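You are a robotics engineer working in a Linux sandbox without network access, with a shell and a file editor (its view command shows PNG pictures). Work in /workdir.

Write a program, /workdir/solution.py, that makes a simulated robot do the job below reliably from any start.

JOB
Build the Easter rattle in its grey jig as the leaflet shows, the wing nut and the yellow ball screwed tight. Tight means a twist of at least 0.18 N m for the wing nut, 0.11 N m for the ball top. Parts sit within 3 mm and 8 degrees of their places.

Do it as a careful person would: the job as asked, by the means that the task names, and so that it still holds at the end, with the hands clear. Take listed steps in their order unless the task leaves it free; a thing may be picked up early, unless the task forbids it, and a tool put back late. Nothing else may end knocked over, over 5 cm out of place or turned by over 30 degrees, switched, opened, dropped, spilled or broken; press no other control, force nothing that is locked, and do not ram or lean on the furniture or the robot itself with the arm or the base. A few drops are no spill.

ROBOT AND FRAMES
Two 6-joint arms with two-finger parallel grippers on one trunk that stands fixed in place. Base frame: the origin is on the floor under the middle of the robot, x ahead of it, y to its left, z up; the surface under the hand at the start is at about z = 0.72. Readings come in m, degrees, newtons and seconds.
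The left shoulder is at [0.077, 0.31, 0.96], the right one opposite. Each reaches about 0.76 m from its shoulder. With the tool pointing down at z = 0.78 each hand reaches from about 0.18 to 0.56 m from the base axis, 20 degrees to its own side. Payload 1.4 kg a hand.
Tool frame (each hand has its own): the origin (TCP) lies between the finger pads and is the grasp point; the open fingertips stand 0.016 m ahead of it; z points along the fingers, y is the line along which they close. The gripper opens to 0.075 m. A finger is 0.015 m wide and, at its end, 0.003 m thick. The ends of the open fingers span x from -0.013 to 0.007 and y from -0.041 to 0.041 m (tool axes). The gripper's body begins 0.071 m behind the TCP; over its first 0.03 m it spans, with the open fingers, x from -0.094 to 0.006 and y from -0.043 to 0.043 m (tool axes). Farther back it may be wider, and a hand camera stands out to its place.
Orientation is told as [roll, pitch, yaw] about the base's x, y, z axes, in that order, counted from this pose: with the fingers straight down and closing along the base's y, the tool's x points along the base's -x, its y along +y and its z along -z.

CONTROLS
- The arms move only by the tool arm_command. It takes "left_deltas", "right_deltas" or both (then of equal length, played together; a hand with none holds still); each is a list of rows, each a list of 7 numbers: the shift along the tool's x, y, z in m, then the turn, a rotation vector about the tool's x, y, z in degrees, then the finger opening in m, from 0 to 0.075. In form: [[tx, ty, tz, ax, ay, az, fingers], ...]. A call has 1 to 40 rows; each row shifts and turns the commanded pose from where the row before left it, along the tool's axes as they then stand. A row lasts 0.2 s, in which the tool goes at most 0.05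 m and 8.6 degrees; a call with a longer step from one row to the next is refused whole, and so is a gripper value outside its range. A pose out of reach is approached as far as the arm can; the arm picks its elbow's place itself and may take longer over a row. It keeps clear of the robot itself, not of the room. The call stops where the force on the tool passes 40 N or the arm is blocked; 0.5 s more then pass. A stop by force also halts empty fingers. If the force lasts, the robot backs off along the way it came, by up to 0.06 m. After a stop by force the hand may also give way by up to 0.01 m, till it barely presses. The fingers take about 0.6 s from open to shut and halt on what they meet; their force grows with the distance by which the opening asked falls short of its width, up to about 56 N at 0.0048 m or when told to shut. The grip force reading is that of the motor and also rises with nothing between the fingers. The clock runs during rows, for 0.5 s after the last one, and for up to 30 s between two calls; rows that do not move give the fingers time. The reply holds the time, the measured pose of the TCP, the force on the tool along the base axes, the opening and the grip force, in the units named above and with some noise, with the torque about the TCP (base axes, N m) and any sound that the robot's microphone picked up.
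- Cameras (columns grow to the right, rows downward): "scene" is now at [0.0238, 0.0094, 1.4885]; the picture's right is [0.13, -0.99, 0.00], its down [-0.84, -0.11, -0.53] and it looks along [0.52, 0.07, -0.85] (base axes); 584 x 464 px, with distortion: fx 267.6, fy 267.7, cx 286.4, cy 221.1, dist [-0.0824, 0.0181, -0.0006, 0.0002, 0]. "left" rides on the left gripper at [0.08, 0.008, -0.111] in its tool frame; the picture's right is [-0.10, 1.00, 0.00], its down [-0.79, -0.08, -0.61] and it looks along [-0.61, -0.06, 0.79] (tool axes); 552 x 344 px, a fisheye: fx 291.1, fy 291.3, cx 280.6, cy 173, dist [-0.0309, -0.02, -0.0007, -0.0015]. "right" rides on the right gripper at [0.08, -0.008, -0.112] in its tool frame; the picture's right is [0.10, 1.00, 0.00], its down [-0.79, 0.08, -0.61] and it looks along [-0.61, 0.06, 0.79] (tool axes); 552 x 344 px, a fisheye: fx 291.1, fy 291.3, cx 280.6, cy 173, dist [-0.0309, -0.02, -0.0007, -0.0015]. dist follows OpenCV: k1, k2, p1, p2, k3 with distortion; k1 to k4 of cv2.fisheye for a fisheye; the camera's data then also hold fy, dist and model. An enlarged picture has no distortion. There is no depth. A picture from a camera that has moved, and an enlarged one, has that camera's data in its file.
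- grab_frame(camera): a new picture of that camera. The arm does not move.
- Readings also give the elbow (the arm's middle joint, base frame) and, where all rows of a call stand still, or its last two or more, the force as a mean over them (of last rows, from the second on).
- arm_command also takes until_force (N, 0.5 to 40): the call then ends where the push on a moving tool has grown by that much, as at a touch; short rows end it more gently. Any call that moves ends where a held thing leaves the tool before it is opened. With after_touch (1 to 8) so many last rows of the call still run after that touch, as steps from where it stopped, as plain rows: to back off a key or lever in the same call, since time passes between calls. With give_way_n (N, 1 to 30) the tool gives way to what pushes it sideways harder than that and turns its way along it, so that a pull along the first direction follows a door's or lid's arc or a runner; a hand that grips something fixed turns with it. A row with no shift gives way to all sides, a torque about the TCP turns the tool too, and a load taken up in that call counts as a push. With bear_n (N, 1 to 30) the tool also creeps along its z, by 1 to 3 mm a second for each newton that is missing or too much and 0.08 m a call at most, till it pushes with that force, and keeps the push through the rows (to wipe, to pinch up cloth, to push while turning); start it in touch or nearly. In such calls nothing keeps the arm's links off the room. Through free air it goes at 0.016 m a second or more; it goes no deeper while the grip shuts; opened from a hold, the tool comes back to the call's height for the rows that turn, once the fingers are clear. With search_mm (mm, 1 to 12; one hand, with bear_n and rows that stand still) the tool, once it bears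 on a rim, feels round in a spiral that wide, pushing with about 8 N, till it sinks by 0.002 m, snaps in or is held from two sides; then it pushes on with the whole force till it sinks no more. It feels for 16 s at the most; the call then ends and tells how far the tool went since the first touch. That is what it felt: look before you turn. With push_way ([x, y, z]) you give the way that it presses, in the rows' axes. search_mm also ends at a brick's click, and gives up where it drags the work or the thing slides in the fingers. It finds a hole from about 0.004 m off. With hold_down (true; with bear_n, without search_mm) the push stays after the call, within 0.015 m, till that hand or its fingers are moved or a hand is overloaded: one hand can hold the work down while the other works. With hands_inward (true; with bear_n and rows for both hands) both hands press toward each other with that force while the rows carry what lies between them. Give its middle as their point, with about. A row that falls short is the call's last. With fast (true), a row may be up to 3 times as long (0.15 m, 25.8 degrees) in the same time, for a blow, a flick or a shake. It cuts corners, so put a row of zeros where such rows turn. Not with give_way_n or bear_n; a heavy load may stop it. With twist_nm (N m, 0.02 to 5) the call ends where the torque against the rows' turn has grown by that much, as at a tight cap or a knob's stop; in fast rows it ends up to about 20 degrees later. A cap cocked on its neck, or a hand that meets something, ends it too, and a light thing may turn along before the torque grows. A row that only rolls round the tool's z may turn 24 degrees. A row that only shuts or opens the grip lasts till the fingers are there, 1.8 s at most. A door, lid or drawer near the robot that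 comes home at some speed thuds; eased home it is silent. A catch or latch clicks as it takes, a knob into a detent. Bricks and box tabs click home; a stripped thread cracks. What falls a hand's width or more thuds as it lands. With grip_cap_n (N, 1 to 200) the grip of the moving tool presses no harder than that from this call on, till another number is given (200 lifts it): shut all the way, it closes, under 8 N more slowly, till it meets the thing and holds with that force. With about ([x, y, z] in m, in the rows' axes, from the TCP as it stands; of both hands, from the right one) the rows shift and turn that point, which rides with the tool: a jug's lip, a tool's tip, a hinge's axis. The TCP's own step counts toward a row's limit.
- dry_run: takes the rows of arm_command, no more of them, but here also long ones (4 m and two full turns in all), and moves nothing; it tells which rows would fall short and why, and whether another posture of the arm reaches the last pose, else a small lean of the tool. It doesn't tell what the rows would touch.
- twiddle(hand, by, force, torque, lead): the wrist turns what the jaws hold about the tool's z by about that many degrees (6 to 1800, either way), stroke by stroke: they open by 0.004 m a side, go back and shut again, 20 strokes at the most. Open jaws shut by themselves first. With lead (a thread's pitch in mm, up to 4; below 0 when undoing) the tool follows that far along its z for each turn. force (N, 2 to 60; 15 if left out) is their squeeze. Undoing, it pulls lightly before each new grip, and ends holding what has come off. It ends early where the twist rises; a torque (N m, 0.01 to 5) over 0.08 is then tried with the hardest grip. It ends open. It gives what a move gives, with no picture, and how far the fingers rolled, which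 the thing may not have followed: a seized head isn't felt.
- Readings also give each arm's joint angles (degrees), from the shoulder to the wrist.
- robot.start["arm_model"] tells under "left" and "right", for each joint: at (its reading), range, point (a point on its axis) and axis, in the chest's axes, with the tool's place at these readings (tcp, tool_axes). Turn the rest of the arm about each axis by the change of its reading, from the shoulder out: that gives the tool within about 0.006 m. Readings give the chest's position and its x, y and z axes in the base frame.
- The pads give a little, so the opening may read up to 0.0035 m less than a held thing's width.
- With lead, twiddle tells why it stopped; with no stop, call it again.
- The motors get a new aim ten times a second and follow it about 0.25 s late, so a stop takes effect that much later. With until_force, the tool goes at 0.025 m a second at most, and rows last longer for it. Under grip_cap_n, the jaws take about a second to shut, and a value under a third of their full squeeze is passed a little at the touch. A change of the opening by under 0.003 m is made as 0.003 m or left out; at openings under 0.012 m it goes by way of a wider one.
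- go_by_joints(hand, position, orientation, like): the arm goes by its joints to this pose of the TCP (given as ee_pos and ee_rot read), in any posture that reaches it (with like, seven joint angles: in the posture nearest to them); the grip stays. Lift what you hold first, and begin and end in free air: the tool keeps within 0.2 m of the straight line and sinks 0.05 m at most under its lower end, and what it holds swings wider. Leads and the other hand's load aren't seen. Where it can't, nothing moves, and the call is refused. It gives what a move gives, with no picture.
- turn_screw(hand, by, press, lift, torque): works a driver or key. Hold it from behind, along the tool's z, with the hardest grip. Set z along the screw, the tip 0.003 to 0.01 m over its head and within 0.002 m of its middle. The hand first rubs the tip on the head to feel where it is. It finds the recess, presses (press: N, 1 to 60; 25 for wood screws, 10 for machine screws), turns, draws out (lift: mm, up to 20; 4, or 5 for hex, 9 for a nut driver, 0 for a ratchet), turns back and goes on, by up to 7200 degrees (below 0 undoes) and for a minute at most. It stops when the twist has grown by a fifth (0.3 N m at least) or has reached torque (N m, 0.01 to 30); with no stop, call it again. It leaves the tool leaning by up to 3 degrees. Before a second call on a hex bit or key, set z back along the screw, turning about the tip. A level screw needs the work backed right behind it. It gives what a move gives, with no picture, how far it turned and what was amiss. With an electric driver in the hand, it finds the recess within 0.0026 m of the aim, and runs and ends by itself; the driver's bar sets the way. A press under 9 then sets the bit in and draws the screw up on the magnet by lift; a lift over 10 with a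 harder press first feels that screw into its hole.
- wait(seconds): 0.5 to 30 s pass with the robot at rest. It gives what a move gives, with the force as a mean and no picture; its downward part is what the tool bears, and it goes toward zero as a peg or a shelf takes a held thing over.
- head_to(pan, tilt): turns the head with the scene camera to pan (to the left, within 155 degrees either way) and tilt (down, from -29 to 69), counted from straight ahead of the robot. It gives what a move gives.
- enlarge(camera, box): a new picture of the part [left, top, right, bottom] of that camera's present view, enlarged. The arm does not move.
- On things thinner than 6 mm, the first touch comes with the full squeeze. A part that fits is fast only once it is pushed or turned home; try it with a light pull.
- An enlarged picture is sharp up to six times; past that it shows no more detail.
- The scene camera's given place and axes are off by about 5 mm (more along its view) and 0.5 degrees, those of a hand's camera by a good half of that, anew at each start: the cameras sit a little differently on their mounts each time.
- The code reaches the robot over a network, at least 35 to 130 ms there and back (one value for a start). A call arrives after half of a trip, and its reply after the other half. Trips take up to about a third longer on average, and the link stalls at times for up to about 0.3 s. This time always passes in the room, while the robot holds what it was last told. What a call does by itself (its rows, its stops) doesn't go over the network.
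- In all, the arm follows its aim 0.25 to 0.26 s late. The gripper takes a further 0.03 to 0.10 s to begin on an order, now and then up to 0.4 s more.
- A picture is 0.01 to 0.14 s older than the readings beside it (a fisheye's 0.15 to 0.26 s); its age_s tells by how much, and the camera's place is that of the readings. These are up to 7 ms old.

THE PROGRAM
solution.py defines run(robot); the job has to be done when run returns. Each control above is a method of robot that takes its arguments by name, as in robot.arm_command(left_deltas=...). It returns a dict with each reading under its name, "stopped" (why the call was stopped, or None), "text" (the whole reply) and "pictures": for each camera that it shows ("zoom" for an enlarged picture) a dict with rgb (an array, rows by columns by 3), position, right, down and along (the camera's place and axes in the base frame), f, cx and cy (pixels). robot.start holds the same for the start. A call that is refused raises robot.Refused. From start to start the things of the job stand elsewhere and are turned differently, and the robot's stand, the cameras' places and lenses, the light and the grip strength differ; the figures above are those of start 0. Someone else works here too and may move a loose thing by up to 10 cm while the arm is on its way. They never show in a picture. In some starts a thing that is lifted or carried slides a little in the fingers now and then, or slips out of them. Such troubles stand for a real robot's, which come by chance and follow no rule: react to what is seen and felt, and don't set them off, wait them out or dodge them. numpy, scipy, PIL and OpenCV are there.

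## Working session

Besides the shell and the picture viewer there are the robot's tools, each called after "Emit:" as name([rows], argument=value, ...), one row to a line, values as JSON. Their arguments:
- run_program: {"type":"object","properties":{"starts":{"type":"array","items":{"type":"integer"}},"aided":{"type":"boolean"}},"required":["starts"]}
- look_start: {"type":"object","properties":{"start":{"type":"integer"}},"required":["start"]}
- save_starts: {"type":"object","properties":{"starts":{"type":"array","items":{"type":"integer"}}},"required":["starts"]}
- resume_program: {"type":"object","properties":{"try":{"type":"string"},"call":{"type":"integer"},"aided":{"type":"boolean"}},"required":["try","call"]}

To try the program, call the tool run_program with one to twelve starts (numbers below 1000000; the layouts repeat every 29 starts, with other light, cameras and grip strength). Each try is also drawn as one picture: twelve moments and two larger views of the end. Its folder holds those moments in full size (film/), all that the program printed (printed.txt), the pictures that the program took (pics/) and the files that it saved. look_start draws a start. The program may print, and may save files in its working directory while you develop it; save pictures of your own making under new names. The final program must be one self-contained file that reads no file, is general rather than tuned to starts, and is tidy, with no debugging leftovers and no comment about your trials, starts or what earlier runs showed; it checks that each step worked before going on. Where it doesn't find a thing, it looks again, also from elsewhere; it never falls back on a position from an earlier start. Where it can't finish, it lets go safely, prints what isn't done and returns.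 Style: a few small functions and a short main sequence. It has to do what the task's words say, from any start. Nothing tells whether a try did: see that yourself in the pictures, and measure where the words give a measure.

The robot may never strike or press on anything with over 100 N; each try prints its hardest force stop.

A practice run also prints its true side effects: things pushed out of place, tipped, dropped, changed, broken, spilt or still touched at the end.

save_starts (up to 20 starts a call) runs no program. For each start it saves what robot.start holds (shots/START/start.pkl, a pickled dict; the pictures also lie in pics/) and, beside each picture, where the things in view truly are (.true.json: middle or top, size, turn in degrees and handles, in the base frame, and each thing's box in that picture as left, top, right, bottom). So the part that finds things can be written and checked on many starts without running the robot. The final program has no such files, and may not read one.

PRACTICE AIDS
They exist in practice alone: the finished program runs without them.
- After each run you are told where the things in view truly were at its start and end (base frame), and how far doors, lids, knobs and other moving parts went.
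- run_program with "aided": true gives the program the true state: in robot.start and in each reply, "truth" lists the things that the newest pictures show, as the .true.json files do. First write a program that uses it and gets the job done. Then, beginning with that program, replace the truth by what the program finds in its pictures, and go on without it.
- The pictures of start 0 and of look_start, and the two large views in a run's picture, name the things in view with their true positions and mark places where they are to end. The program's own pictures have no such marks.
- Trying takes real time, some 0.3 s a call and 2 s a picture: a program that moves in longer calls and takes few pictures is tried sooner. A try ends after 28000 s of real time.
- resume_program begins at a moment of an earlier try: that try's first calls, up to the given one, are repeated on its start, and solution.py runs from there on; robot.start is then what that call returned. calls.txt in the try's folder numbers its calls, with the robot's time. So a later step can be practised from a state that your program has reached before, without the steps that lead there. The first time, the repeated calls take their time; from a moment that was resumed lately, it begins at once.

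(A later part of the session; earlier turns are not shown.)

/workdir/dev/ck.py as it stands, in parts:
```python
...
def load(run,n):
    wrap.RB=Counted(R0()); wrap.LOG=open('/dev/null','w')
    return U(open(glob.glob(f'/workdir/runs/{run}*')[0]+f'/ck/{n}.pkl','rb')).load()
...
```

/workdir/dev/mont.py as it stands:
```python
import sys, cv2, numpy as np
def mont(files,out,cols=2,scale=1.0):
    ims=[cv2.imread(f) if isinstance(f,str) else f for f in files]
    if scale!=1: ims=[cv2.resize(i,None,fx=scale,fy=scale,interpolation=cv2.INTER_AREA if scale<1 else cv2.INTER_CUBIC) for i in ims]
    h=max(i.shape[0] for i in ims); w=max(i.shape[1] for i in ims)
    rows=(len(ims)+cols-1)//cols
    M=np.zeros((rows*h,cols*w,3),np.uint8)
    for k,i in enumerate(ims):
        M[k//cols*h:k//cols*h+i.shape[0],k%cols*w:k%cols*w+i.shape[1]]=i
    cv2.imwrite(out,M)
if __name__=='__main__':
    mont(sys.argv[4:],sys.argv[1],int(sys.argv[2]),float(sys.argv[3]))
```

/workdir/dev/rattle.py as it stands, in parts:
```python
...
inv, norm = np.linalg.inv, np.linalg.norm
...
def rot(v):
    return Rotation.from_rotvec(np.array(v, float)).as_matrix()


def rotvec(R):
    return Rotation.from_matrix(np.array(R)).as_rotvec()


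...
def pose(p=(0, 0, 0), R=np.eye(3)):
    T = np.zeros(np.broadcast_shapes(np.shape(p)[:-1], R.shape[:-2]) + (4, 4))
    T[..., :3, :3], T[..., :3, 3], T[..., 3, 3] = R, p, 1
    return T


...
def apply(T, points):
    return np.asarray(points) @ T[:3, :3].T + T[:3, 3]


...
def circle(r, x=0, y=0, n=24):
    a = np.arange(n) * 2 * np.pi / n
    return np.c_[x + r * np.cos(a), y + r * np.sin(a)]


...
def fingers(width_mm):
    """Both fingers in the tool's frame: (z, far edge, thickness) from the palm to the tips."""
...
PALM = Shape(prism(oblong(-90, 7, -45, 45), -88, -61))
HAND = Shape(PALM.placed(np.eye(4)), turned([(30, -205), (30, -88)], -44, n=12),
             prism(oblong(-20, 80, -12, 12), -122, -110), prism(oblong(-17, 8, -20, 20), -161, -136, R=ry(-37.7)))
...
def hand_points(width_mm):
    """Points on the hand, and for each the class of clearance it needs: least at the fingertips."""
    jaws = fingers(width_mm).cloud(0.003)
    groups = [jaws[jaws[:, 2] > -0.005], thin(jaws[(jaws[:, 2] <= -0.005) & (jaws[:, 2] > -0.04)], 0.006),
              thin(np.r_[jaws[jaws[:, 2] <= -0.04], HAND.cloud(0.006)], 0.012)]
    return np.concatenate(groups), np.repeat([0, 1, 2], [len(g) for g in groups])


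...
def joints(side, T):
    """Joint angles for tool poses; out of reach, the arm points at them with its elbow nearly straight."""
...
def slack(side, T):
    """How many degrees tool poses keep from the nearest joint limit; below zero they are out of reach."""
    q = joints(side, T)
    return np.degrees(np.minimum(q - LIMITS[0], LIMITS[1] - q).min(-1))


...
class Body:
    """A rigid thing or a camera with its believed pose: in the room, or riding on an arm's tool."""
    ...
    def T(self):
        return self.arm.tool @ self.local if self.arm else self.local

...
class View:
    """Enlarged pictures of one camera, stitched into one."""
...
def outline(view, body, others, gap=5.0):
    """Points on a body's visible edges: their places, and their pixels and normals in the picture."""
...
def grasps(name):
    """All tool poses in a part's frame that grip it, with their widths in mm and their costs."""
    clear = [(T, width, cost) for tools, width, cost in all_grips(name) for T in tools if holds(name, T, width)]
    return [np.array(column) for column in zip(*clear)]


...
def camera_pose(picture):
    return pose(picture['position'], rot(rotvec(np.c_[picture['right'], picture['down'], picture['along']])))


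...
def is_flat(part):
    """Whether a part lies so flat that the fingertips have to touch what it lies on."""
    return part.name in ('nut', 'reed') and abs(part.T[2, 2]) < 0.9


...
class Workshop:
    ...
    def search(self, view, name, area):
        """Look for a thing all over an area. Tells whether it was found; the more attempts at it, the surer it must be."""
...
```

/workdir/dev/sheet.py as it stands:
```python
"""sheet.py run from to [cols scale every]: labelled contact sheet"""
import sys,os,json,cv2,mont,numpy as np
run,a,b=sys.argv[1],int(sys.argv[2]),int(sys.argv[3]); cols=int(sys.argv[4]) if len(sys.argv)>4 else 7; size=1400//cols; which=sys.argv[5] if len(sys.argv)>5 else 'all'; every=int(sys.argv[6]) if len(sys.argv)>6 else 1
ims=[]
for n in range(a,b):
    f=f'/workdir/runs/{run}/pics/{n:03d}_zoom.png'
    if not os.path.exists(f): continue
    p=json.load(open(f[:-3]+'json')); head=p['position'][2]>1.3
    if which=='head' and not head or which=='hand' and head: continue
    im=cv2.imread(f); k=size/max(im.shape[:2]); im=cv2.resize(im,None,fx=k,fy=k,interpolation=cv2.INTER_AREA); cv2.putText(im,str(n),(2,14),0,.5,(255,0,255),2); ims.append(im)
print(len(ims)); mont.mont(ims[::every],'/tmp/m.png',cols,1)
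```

View /tmp/m.png

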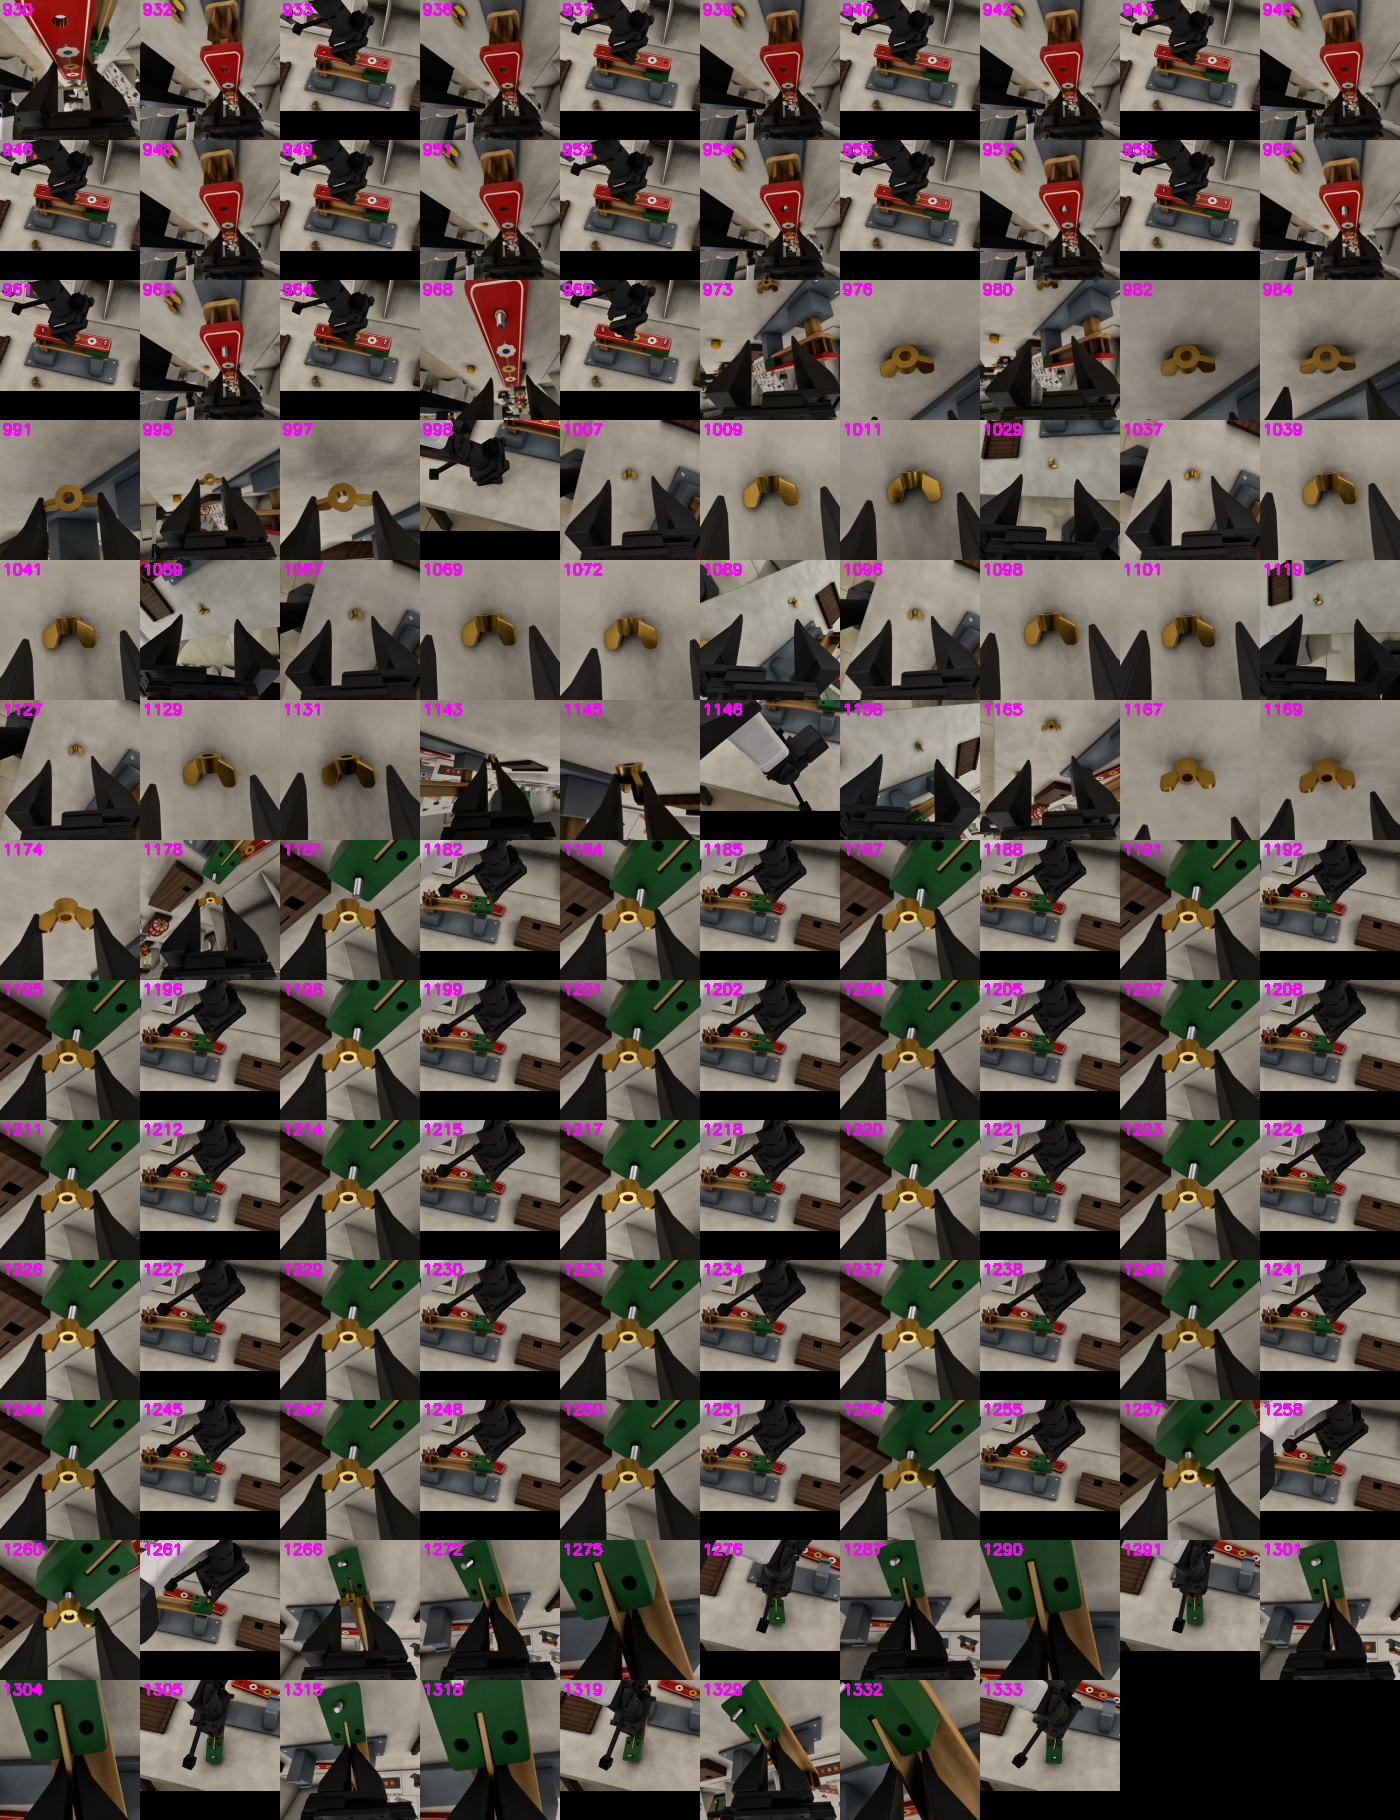

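```bash
cd /workdir/runs/054_start1072; python ../../dev/mont.py /tmp/m.png 4 0.63 pics/{969,998,1029,1059,1089,1119,1127,1143,1145,1146,1158,1165}_zoom.png; ls film; python - <<'E'
import json,sys
sys.path.insert(0,'/workdir/dev')
from rattle import *
np.set_printoptions(precision=3,suppress=True,linewidth=200)
m=pose([0.08,0.008,-0.111],rot(rotvec(np.c_[[-0.10,1,0],[-0.79,-0.08,-0.61],[-0.61,-0.06,0.79]])))
for n in (968,973,976,980,984,991,995,997,1007,1011,1029,1037,1041,1059,1067,1072,1089,1096,1101,1119,1127,1131,1143,1145,1158,1165,1169,1174,1178):
    p=json.load(open(f'pics/{n}_zoom.json')); T=camera_pose(p)@inv(m)
    print(n,p.get('camera',''),T[:3,3],'z',T[:3,2],'x',T[:3,0],np.degrees(joints(1,T)).round(),slack(1,T).round())
print(p.keys())
E
```

```text
00_0s.png
01_81s.png
02_116s.png
03_186s.png
04_260s.png
05_396s.png
06_551s.png
07_815s.png
08_956s.png
09_1178s.png
10_1378s.png
11_1620s.png
968  [0.516 0.147 0.875] z [-0.011 -0.579 -0.815] x [ 0.003  0.815 -0.579] [ 11.  45.  67.  61.  55. -77.] 21.0
973  [0.423 0.225 0.824] z [ 0.322 -0.503 -0.802] x [-0.408  0.69  -0.597] [  4.  18. 125.  13.  61. -49.] 40.0
976  [0.426 0.226 0.772] z [ 0.317 -0.485 -0.815] x [-0.432  0.692 -0.579] [  4.  27. 126.   3.  63. -48.] 39.0
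980  [0.425 0.226 0.826] z [ 0.326 -0.544 -0.773] x [-0.42   0.649 -0.634] [  2.  19. 124.  13.  58. -48.] 41.0
984  [0.425 0.227 0.751] z [ 0.328 -0.544 -0.772] x [-0.419  0.649 -0.635] [  2.  32. 128.  -4.  58. -49.] 37.0
991  [0.427 0.228 0.767] z [ 0.328 -0.544 -0.772] x [-0.418  0.65  -0.635] [  2.  29. 128.  -0.  58. -49.] 37.0
995  [0.388 0.229 0.761] z [ 0.278 -0.589 -0.759] x [-0.29   0.702 -0.651] [  1.  26. 136.  -2.  54. -59.] 29.0
997  [0.387 0.229 0.744] z [ 0.272 -0.594 -0.757] x [-0.295  0.698 -0.653] [  1.  29. 136.  -6.  54. -59.] 29.0
1007  [0.39  0.217 0.819] z [-0.187  0.386 -0.903] x [-0.37   0.824  0.428] [ 26.  49.  81.  70. 105. -37.] 12.0
1011  [0.389 0.213 0.756] z [-0.167  0.327 -0.93 ] x [-0.379  0.85   0.367] [ 26.  54.  86.  57. 103. -38.] 25.0
1029  [0.287 0.187 0.885] z [ 0.722  0.148 -0.676] x [ 0.687 -0.03   0.726] [  61.  -14.  163.   12.  135. -125.] -13.0
1037  [0.385 0.218 0.819] z [-0.206  0.37  -0.906] x [-0.415  0.806  0.423] [ 25.  49.  82.  70. 104. -35.] 12.0
1041  [0.392 0.219 0.769] z [-0.263  0.328 -0.907] x [-0.398  0.82   0.412] [ 24.  57.  78.  67. 101. -37.] 15.0
1059  [0.408 0.112 0.86 ] z [ 0.088  0.353 -0.932] x [ 0.891 -0.445 -0.085] [  38.   30.   97.   62.  109. -168.] -56.0
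1067  [0.384 0.219 0.82 ] z [-0.268  0.321 -0.909] x [-0.393  0.825  0.407] [ 24.  50.  79.  73. 101. -37.] 9.0
1072  [0.397 0.218 0.77 ] z [-0.243  0.317 -0.917] x [-0.405  0.826  0.392] [ 23.  57.  78.  66. 101. -37.] 16.0
1089  [0.375 0.042 0.856] z [-0.343  0.662 -0.666] x [-0.818  0.138  0.558] [ 43.  83.  22. 122. 105.  28.] -40.0
1096  [0.385 0.22  0.818] z [-0.275  0.302 -0.913] x [-0.421  0.816  0.396] [ 23.  50.  79.  73. 100. -36.] 9.0
1101  [0.389 0.222 0.765] z [-0.275  0.33  -0.903] x [-0.399  0.815  0.42 ] [ 23.  58.  78.  67. 101. -37.] 15.0
1119  [0.297 0.101 0.849] z [ 0.628  0.357 -0.691] x [ 0.778 -0.294  0.555] [  68.   21.  133.   34.  136. -119.] -7.0
1127  [0.385 0.222 0.817] z [-0.256  0.193 -0.947] x [-0.466  0.834  0.296] [ 21.  46.  83.  68.  95. -38.] 14.0
1131  [0.384 0.221 0.755] z [-0.2    0.19  -0.961] x [-0.432  0.863  0.261] [ 22.  50.  91.  54.  96. -40.] 28.0
1143  [0.368 0.165 0.769] z [ 0.568  0.436 -0.698] x [-0.402 -0.592 -0.698] [ 38.  26. 134.   6. 134.  83.] 29.0
1145  [0.369 0.163 0.753] z [ 0.572  0.43  -0.698] x [-0.405 -0.592 -0.697] [ 38.  29. 134.   2. 134.  82.] 30.0
1158  [0.361 0.057 0.866] z [-0.21   0.494 -0.844] x [-0.974 -0.029  0.226] [ 41.  75.  22. 113. 104.  42.] -31.0
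1165  [0.376 0.168 0.815] z [ 0.106 -0.343 -0.933] x [-0.475  0.807 -0.35 ] [ 19.  22. 118.  27.  73. -39.] 47.0
1169  [0.377 0.167 0.759] z [ 0.14  -0.32  -0.937] x [-0.443  0.826 -0.349] [ 20.  29. 123.  13.  75. -40.] 42.0
1174  [0.374 0.168 0.774] z [ 0.137 -0.318 -0.938] x [-0.442  0.828 -0.345] [ 20.  26. 123.  16.  76. -40.] 42.0
1178  [0.511 0.058 0.915] z [ 0.225 -0.259 -0.939] x [-0.662  0.667 -0.343] [ 27.  51.  47.  64.  83. -17.] 18.0
dict_keys(['position', 'right', 'down', 'along', 'f', 'cx', 'cy', 'age_s'])
```

View /tmp/m.png

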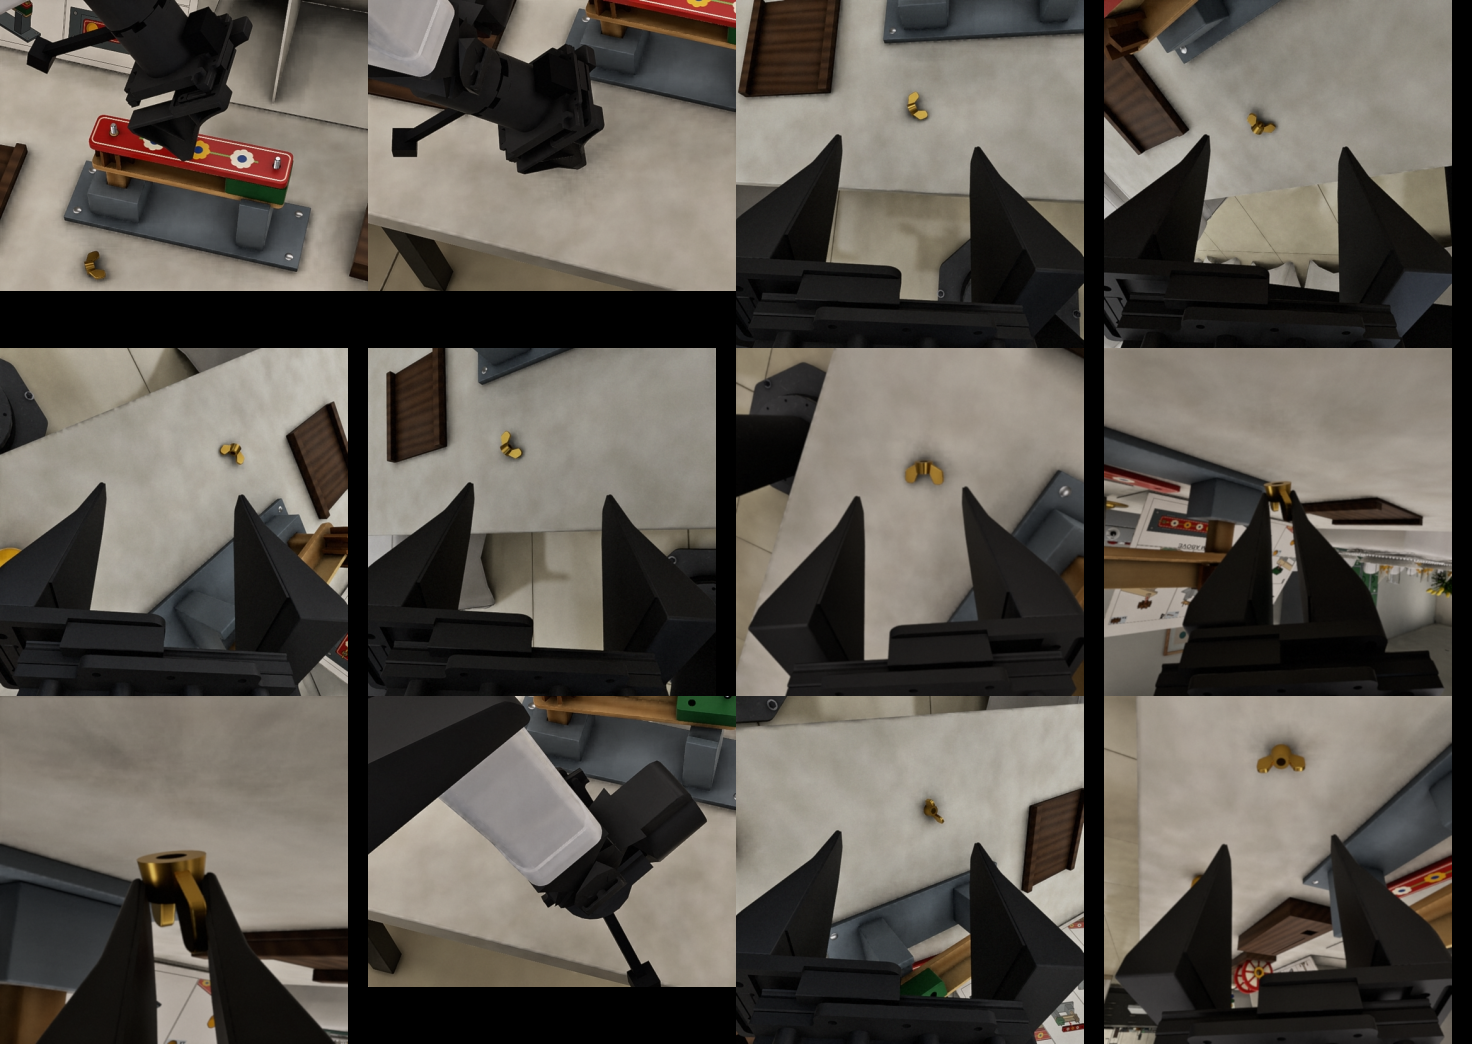

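```bash
cd /workdir/runs/054_start1072; cat > ../../dev/pc.py <<'E'
"""pc.py run from to: picture number -> call, time"""
import sys,os
run=sys.argv[1]; a=sorted(int(f.split('_')[0]) for f in os.listdir(f'/workdir/runs/{run}/pics') if f.endswith('zoom.png'))
c=[l.split() for l in open(f'/workdir/runs/{run}/calls.txt') if 'enlarge' in l]
print(len(a),len(c),' '.join(f'{n}=c{x[0]}@{x[1]}' for n,x in zip(a,c) if int(sys.argv[2])<=n<=int(sys.argv[3])))
E
python ../../dev/pc.py 054_start1072 965 1180; python - <<'E'
import cv2,sys
sys.path.insert(0,'/workdir/dev'); import mont
f=lambda n:cv2.resize(cv2.imread(f'film/{n}.png')[60:290,130:360],(552,552),interpolation=cv2.INTER_CUBIC)
mont.mont([f('08_956s'),f('09_1178s'),'pics/1059_zoom.png','pics/1089_zoom.png','pics/1096_zoom.png','pics/1182_zoom.png'],'/tmp/m.png',3,0.85)
E
```

```text
601 601 968=c916@997.3 969=c917@997.8 973=c921@1005.7 976=c923@1008.1 980=c927@1015.5 982=c929@1018.1 984=c931@1020.0 991=c938@1028.1 995=c942@1035.3 997=c944@1036.7 998=c945@1036.8 1007=c954@1051.5 1009=c956@1053.3 1011=c958@1055.1 1029=c975@1087.6 1037=c983@1111.7 1039=c985@1113.5 1041=c987@1115.3 1059=c1004@1146.3 1067=c1012@1169.8 1069=c1014@1171.6 1072=c1017@1174.3 1089=c1033@1203.7 1096=c1040@1224.3 1098=c1042@1226.2 1101=c1045@1228.7 1119=c1062@1261.5 1127=c1070@1286.0 1129=c1072@1287.8 1131=c1074@1289.6 1143=c1085@1309.0 1145=c1087@1310.4 1146=c1088@1310.7 1158=c1100@1335.8 1165=c1107@1358.0 1167=c1109@1360.2 1169=c1111@1362.0 1174=c1116@1368.2 1178=c1120@1375.6
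```

View /tmp/m.png

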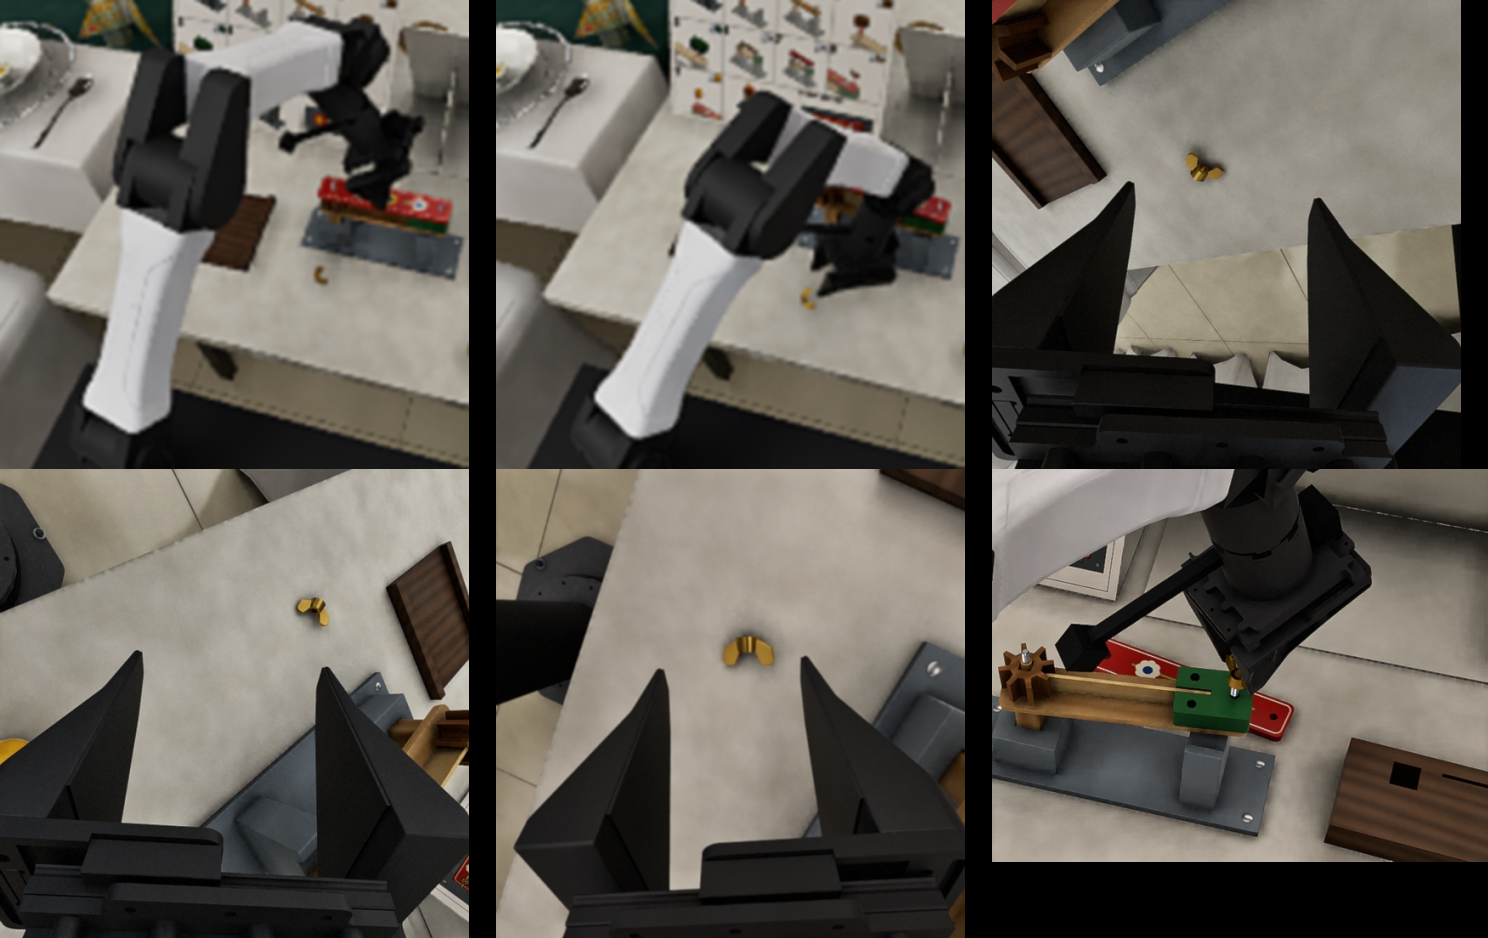

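```bash
cd /workdir/dev; export PYTHONPATH=.:$PYTHONPATH OMP_NUM_THREADS=1 OPENBLAS_NUM_THREADS=1; cat > t54.py <<'E'
import sys,wrap,glob,re,os
from rattle import *
np.set_printoptions(precision=2,suppress=True,linewidth=200)
wrap.RB=type('R',(),dict(n=0,t=0))()
rows=[]
for f in sorted(glob.glob('/workdir/runs/0[345]*/log.txt')):
    run=f.split('/')[-2]
    if int(run[:3])<35: continue
    L=open(f).read().split('\n'); ck=None
    for i,l in enumerate(L):
        m=re.search(r'CHECKPOINT (\d+)',l)
        if m: ck=m[1]
        m=re.search(r'== pick (\w+) nut (\d+)',l)
        if m and os.path.exists(f'/workdir/runs/{run}/ck/{ck}.pkl'):
            j=next((j for j in range(i+1,len(L)) if 'CHECKPOINT' in L[j] or '==' in L[j]),len(L)-1)
            ws=re.findall(r' w([\d.]+) g(\d+)',' '.join(L[i:j])); closed=[w for w,g in ws if int(g)>20]
            try: w,x=wrap.U(open(f'/workdir/runs/{run}/ck/{ck}.pkl','rb')).load()
            except Exception as e: print(run,e); continue
            if 'nut' not in w.things or int(m[2])>=len(grasps('nut')[0]): continue
            p=w.things['nut']; k=int(m[2]); T=p.T@grasps('nut')[0][k]
            if closed and is_flat(p): rows.append((T[2,0],run,ck,k,grasps('nut')[1][k],grasps('nut')[2][k].round(1),'nutrow',p.T[2,:3],'xz %.2f yz %.2f'%(T[2,0],T[2,1]),'wings->x %.1f'%(p.T[:3,2]@T[:3,0]),closed[0],'OK' if 'picked' in L[j] else 'FAIL'))
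for r in sorted(rows,key=lambda r:r[0]): print(*r[1:])
E
python t54.py; python - <<'E'
import json
from rattle import *
np.set_printoptions(precision=3,suppress=True,linewidth=200)
m=pose([0.08,0.008,-0.111],rot(rotvec(np.c_[[-0.10,1,0],[-0.79,-0.08,-0.61],[-0.61,-0.06,0.79]])))
for n in (1011,1041,1072,1101,1131):
    p=json.load(open(f'/workdir/runs/054_start1072/pics/{n}_zoom.json')); T=camera_pose(p)@inv(m)
    for wd in (45,):
        P=apply(T,hand_points(wd)[0]); P=P[P[:,2]<0.86]; k=P[:,0].argmax(); print(n,P[k],apply(inv(T),P[k])*1000)
E
```

```text
036_start101 622 113 33 0.0 nutrow [-0.31  0.95  0.01] xz -0.87 yz 0.31 wings->x -0.4 32.0 OK
044_start51 720 1036 32 4.0 nutrow [ 0.33  0.94 -0.  ] xz -0.64 yz 0.02 wings->x 0.8 30.0 FAIL
044_start52 641 1036 32 4.0 nutrow [0.29 0.96 0.01] xz -0.64 yz 0.05 wings->x 0.8 12.2 OK
044_start51 637 1609 32 4.0 nutrow [-0.27  0.96  0.04] xz -0.61 yz -0.07 wings->x 0.8 31.1 OK
044_start74 616 98 33 0.0 nutrow [-0.01  1.    0.04] xz -0.61 yz 0.01 wings->x 0.8 32.0 OK
044_start45 539 98 33 0.0 nutrow [-0.04  1.    0.05] xz -0.61 yz 0.04 wings->x 0.8 32.2 OK
044_start16 587 98 33 0.0 nutrow [-0.    1.    0.05] xz -0.60 yz 0.00 wings->x 0.8 31.9 OK
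036_start101 545 11 33 0.0 nutrow [-0.01  1.   -0.  ] xz -0.57 yz -0.01 wings->x -0.8 31.9 OK
036_start32 538 1608 32 4.0 nutrow [-0.33  0.94  0.  ] xz -0.57 yz -0.01 wings->x 0.8 12.0 OK
044_start49 797 1035 32 4.0 nutrow [0.32 0.95 0.01] xz -0.57 yz 0.02 wings->x 0.8 31.4 OK
044_start49 723 1035 32 4.0 nutrow [0.32 0.95 0.01] xz -0.57 yz 0.02 wings->x 0.8 14.9 OK
044_start51 696 97 33 0.0 nutrow [0.11 0.99 0.01] xz -0.56 yz -0.11 wings->x 0.8 0.0 FAIL
044_start44 572 97 33 0.0 nutrow [-0.03  1.    0.03] xz -0.55 yz 0.03 wings->x 0.8 32.0 OK
044_start48 710 740 18 4.0 nutrow [-0.31  0.95 -0.  ] xz -0.55 yz -0.00 wings->x -0.0 11.8 OK
051_start503 635 239 33 0.2 nutrow [-0.03  0.99 -0.11] xz -0.52 yz 0.03 wings->x 0.9 31.9 OK
044_start49 764 89 33 0.0 nutrow [ 0.01  0.87 -0.5 ] xz -0.42 yz -0.01 wings->x 1.0 31.9 OK
044_start48 697 1897 18 4.0 nutrow [-0.3   0.95 -0.  ] xz -0.38 yz -0.00 wings->x -0.0 11.5 FAIL
036_start101 561 1318 22 6.1 nutrow [-0.01  1.   -0.  ] xz -0.36 yz -0.39 wings->x 0.3 8.3 OK
044_start48 100 1900 18 4.0 nutrow [-0.   1.  -0.1] xz -0.34 yz -0.10 wings->x 0.0 12.6 OK
044_start48 754 19 33 0.0 nutrow [-0.21  0.98  0.06] xz 0.03 yz -0.21 wings->x -1.0 31.9 OK
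044_start51 42 2954 33 4.0 nutrow [-0.28  0.96 -0.01] xz 0.09 yz -0.28 wings->x -1.0 31.8 OK
036_start101 606 1587 32 4.0 nutrow [-0.39  0.92  0.07] xz 0.19 yz -0.05 wings->x -1.0 31.1 FAIL
036_start92 639 23 33 0.0 nutrow [-0.02  1.    0.02] xz 0.40 yz -0.02 wings->x -0.9 31.8 OK
044_start17 531 23 33 0.0 nutrow [0.   1.   0.02] xz 0.41 yz 0.00 wings->x -0.9 32.0 OK
044_start54 604 23 33 0.0 nutrow [ 0.01  1.   -0.01] xz 0.43 yz 0.01 wings->x -0.9 31.9 OK
044_start47 512 23 33 0.0 nutrow [ 0.01  1.   -0.01] xz 0.43 yz 0.01 wings->x -0.9 31.9 OK
044_start55 676 23 33 0.0 nutrow [ 0.01  1.   -0.02] xz 0.44 yz 0.01 wings->x -0.9 31.9 OK
036_start63 716 23 33 0.0 nutrow [-0.03  1.   -0.07] xz 0.49 yz -0.03 wings->x -0.9 31.9 OK
044_start51 740 31 33 0.0 nutrow [ 0.29  0.96 -0.01] xz 0.87 yz 0.29 wings->x -0.4 31.8 OK
1011 [0.479 0.132 0.777] [-95.4  48.  -61. ]
1041 [0.489 0.139 0.804] [-90.     45.    -84.625]
1072 [0.493 0.137 0.809] [-90.     45.    -84.625]
1101 [0.487 0.142 0.8  ] [-90.     45.    -84.625]
1131 [0.48  0.15  0.784] [-95.4  48.  -61. ]
```

```bash
cd /workdir/dev; export PYTHONPATH=.:$PYTHONPATH OMP_NUM_THREADS=1 OPENBLAS_NUM_THREADS=1; cat > t55.py <<'E'
import json,mont,sys
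from rattle import *
m=pose([0.08,0.008,-0.111],rot(rotvec(np.c_[[-0.10,1,0],[-0.79,-0.08,-0.61],[-0.61,-0.06,0.79]])))
def pic(n):
    f=f'/workdir/runs/054_start1072/pics/{n}_zoom.png'; p=json.load(open(f[:-3]+'json')); p['rgb']=cv2.imread(f)[...,::-1].copy(); return p
ims=[]
for n,h,wd in ((1181,1182,32),(997,998,32),(1290,1291,3),(968,969,52),(1332,1333,3),(1287,1287,3),(1096,1096,57),(1178,1178,32),(1143,1143,12)):
    T=camera_pose(pic(n))@inv(m); p=pic(h); v=View([p],Body(None,camera_pose(p)))
    im=np.uint8(255*(v.rgb[...,::-1]/255)**.5).copy()
    for b in (Body(HAND if n!=h else PALM,T),Body(fingers(wd),T)):
        for q in outline(v,b,[],4)[1]: cv2.circle(im,tuple(np.int32(q)),1,(255,0,255),-1)
    ims.append(im)
mont.mont(ims,'/tmp/m.png',3,0.85)
E
python t55.py
```

```text
(no output)
```

View /tmp/m.png

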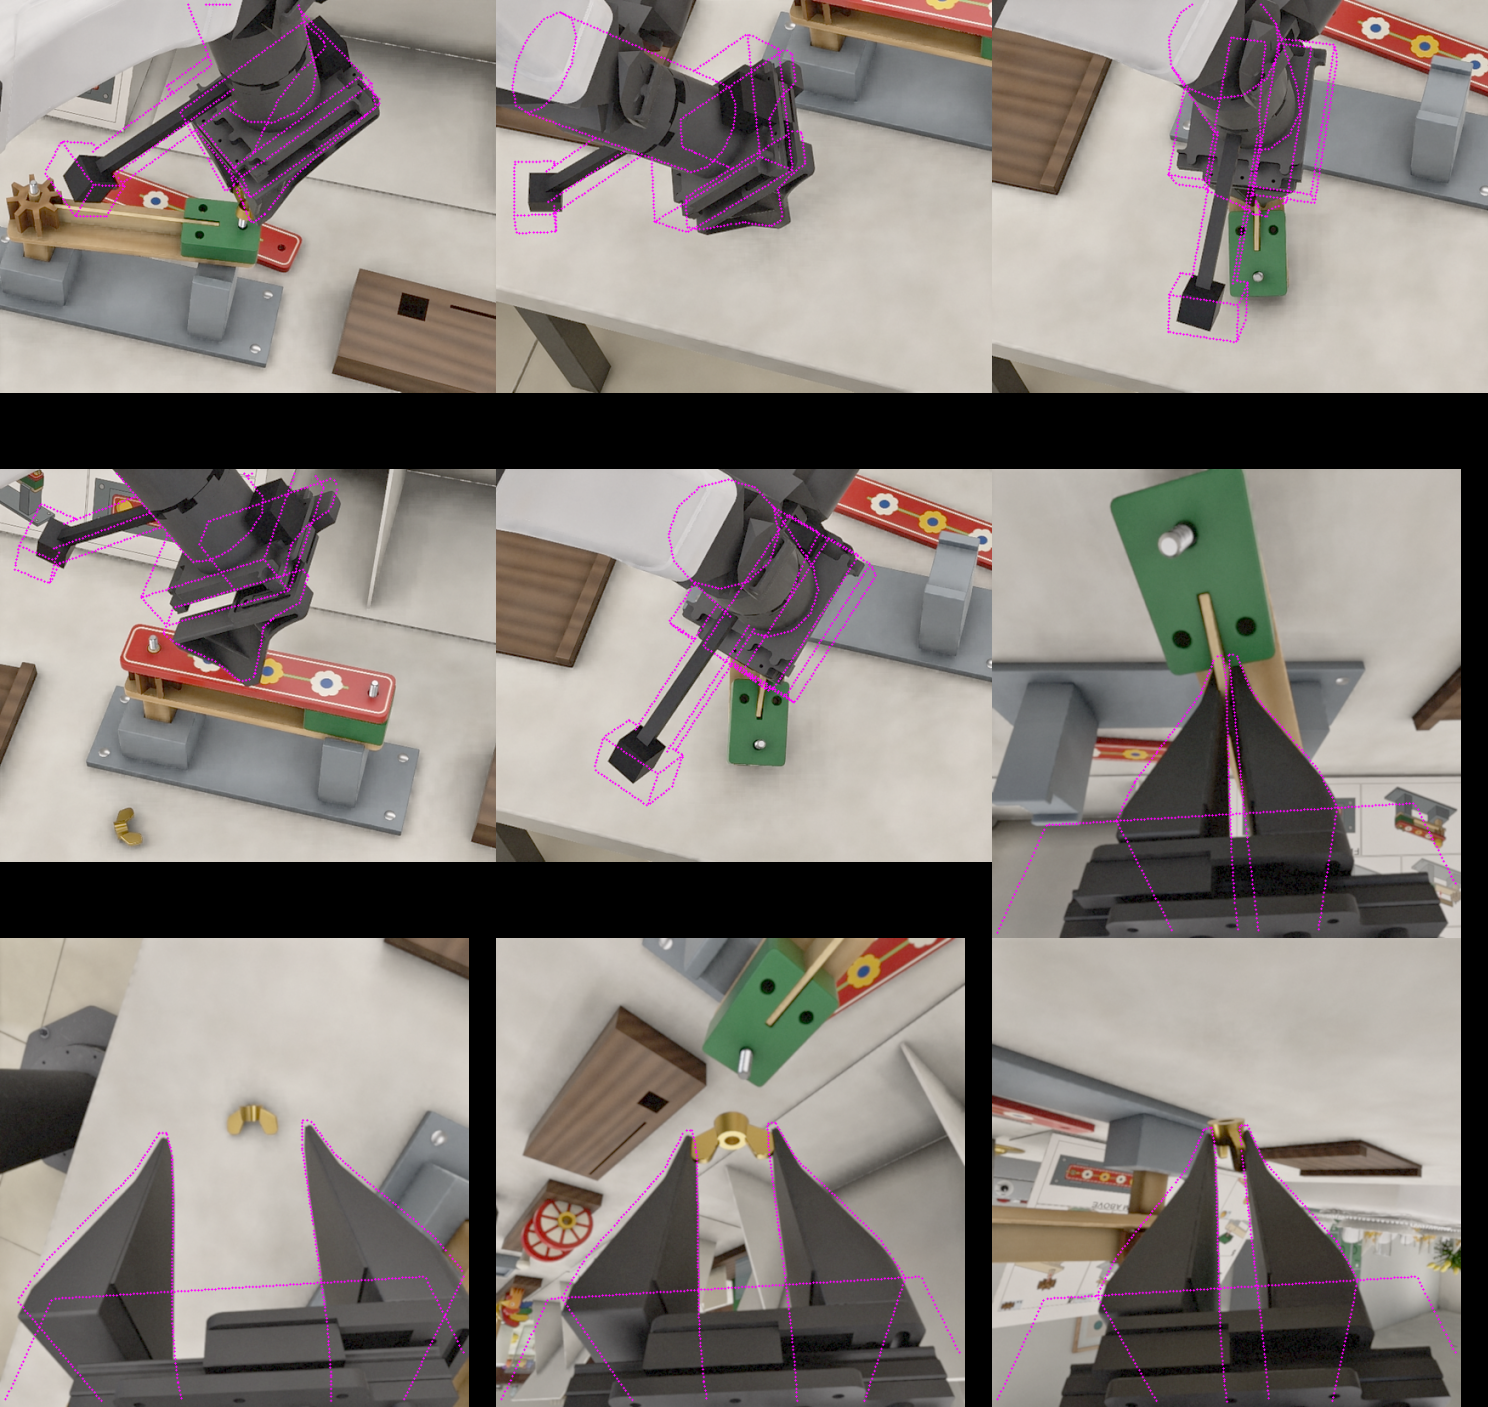

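```bash
cd /workdir/dev; export PYTHONPATH=.:$PYTHONPATH; python sheet.py 054_start1040 660 1000 12 hand; cp /tmp/m.png /tmp/a.png; python sheet.py 054_start1072 615 930 12 hand; python mont.py /tmp/m.png 1 1 /tmp/a.png /tmp/m.png
```

```text
84
89
```

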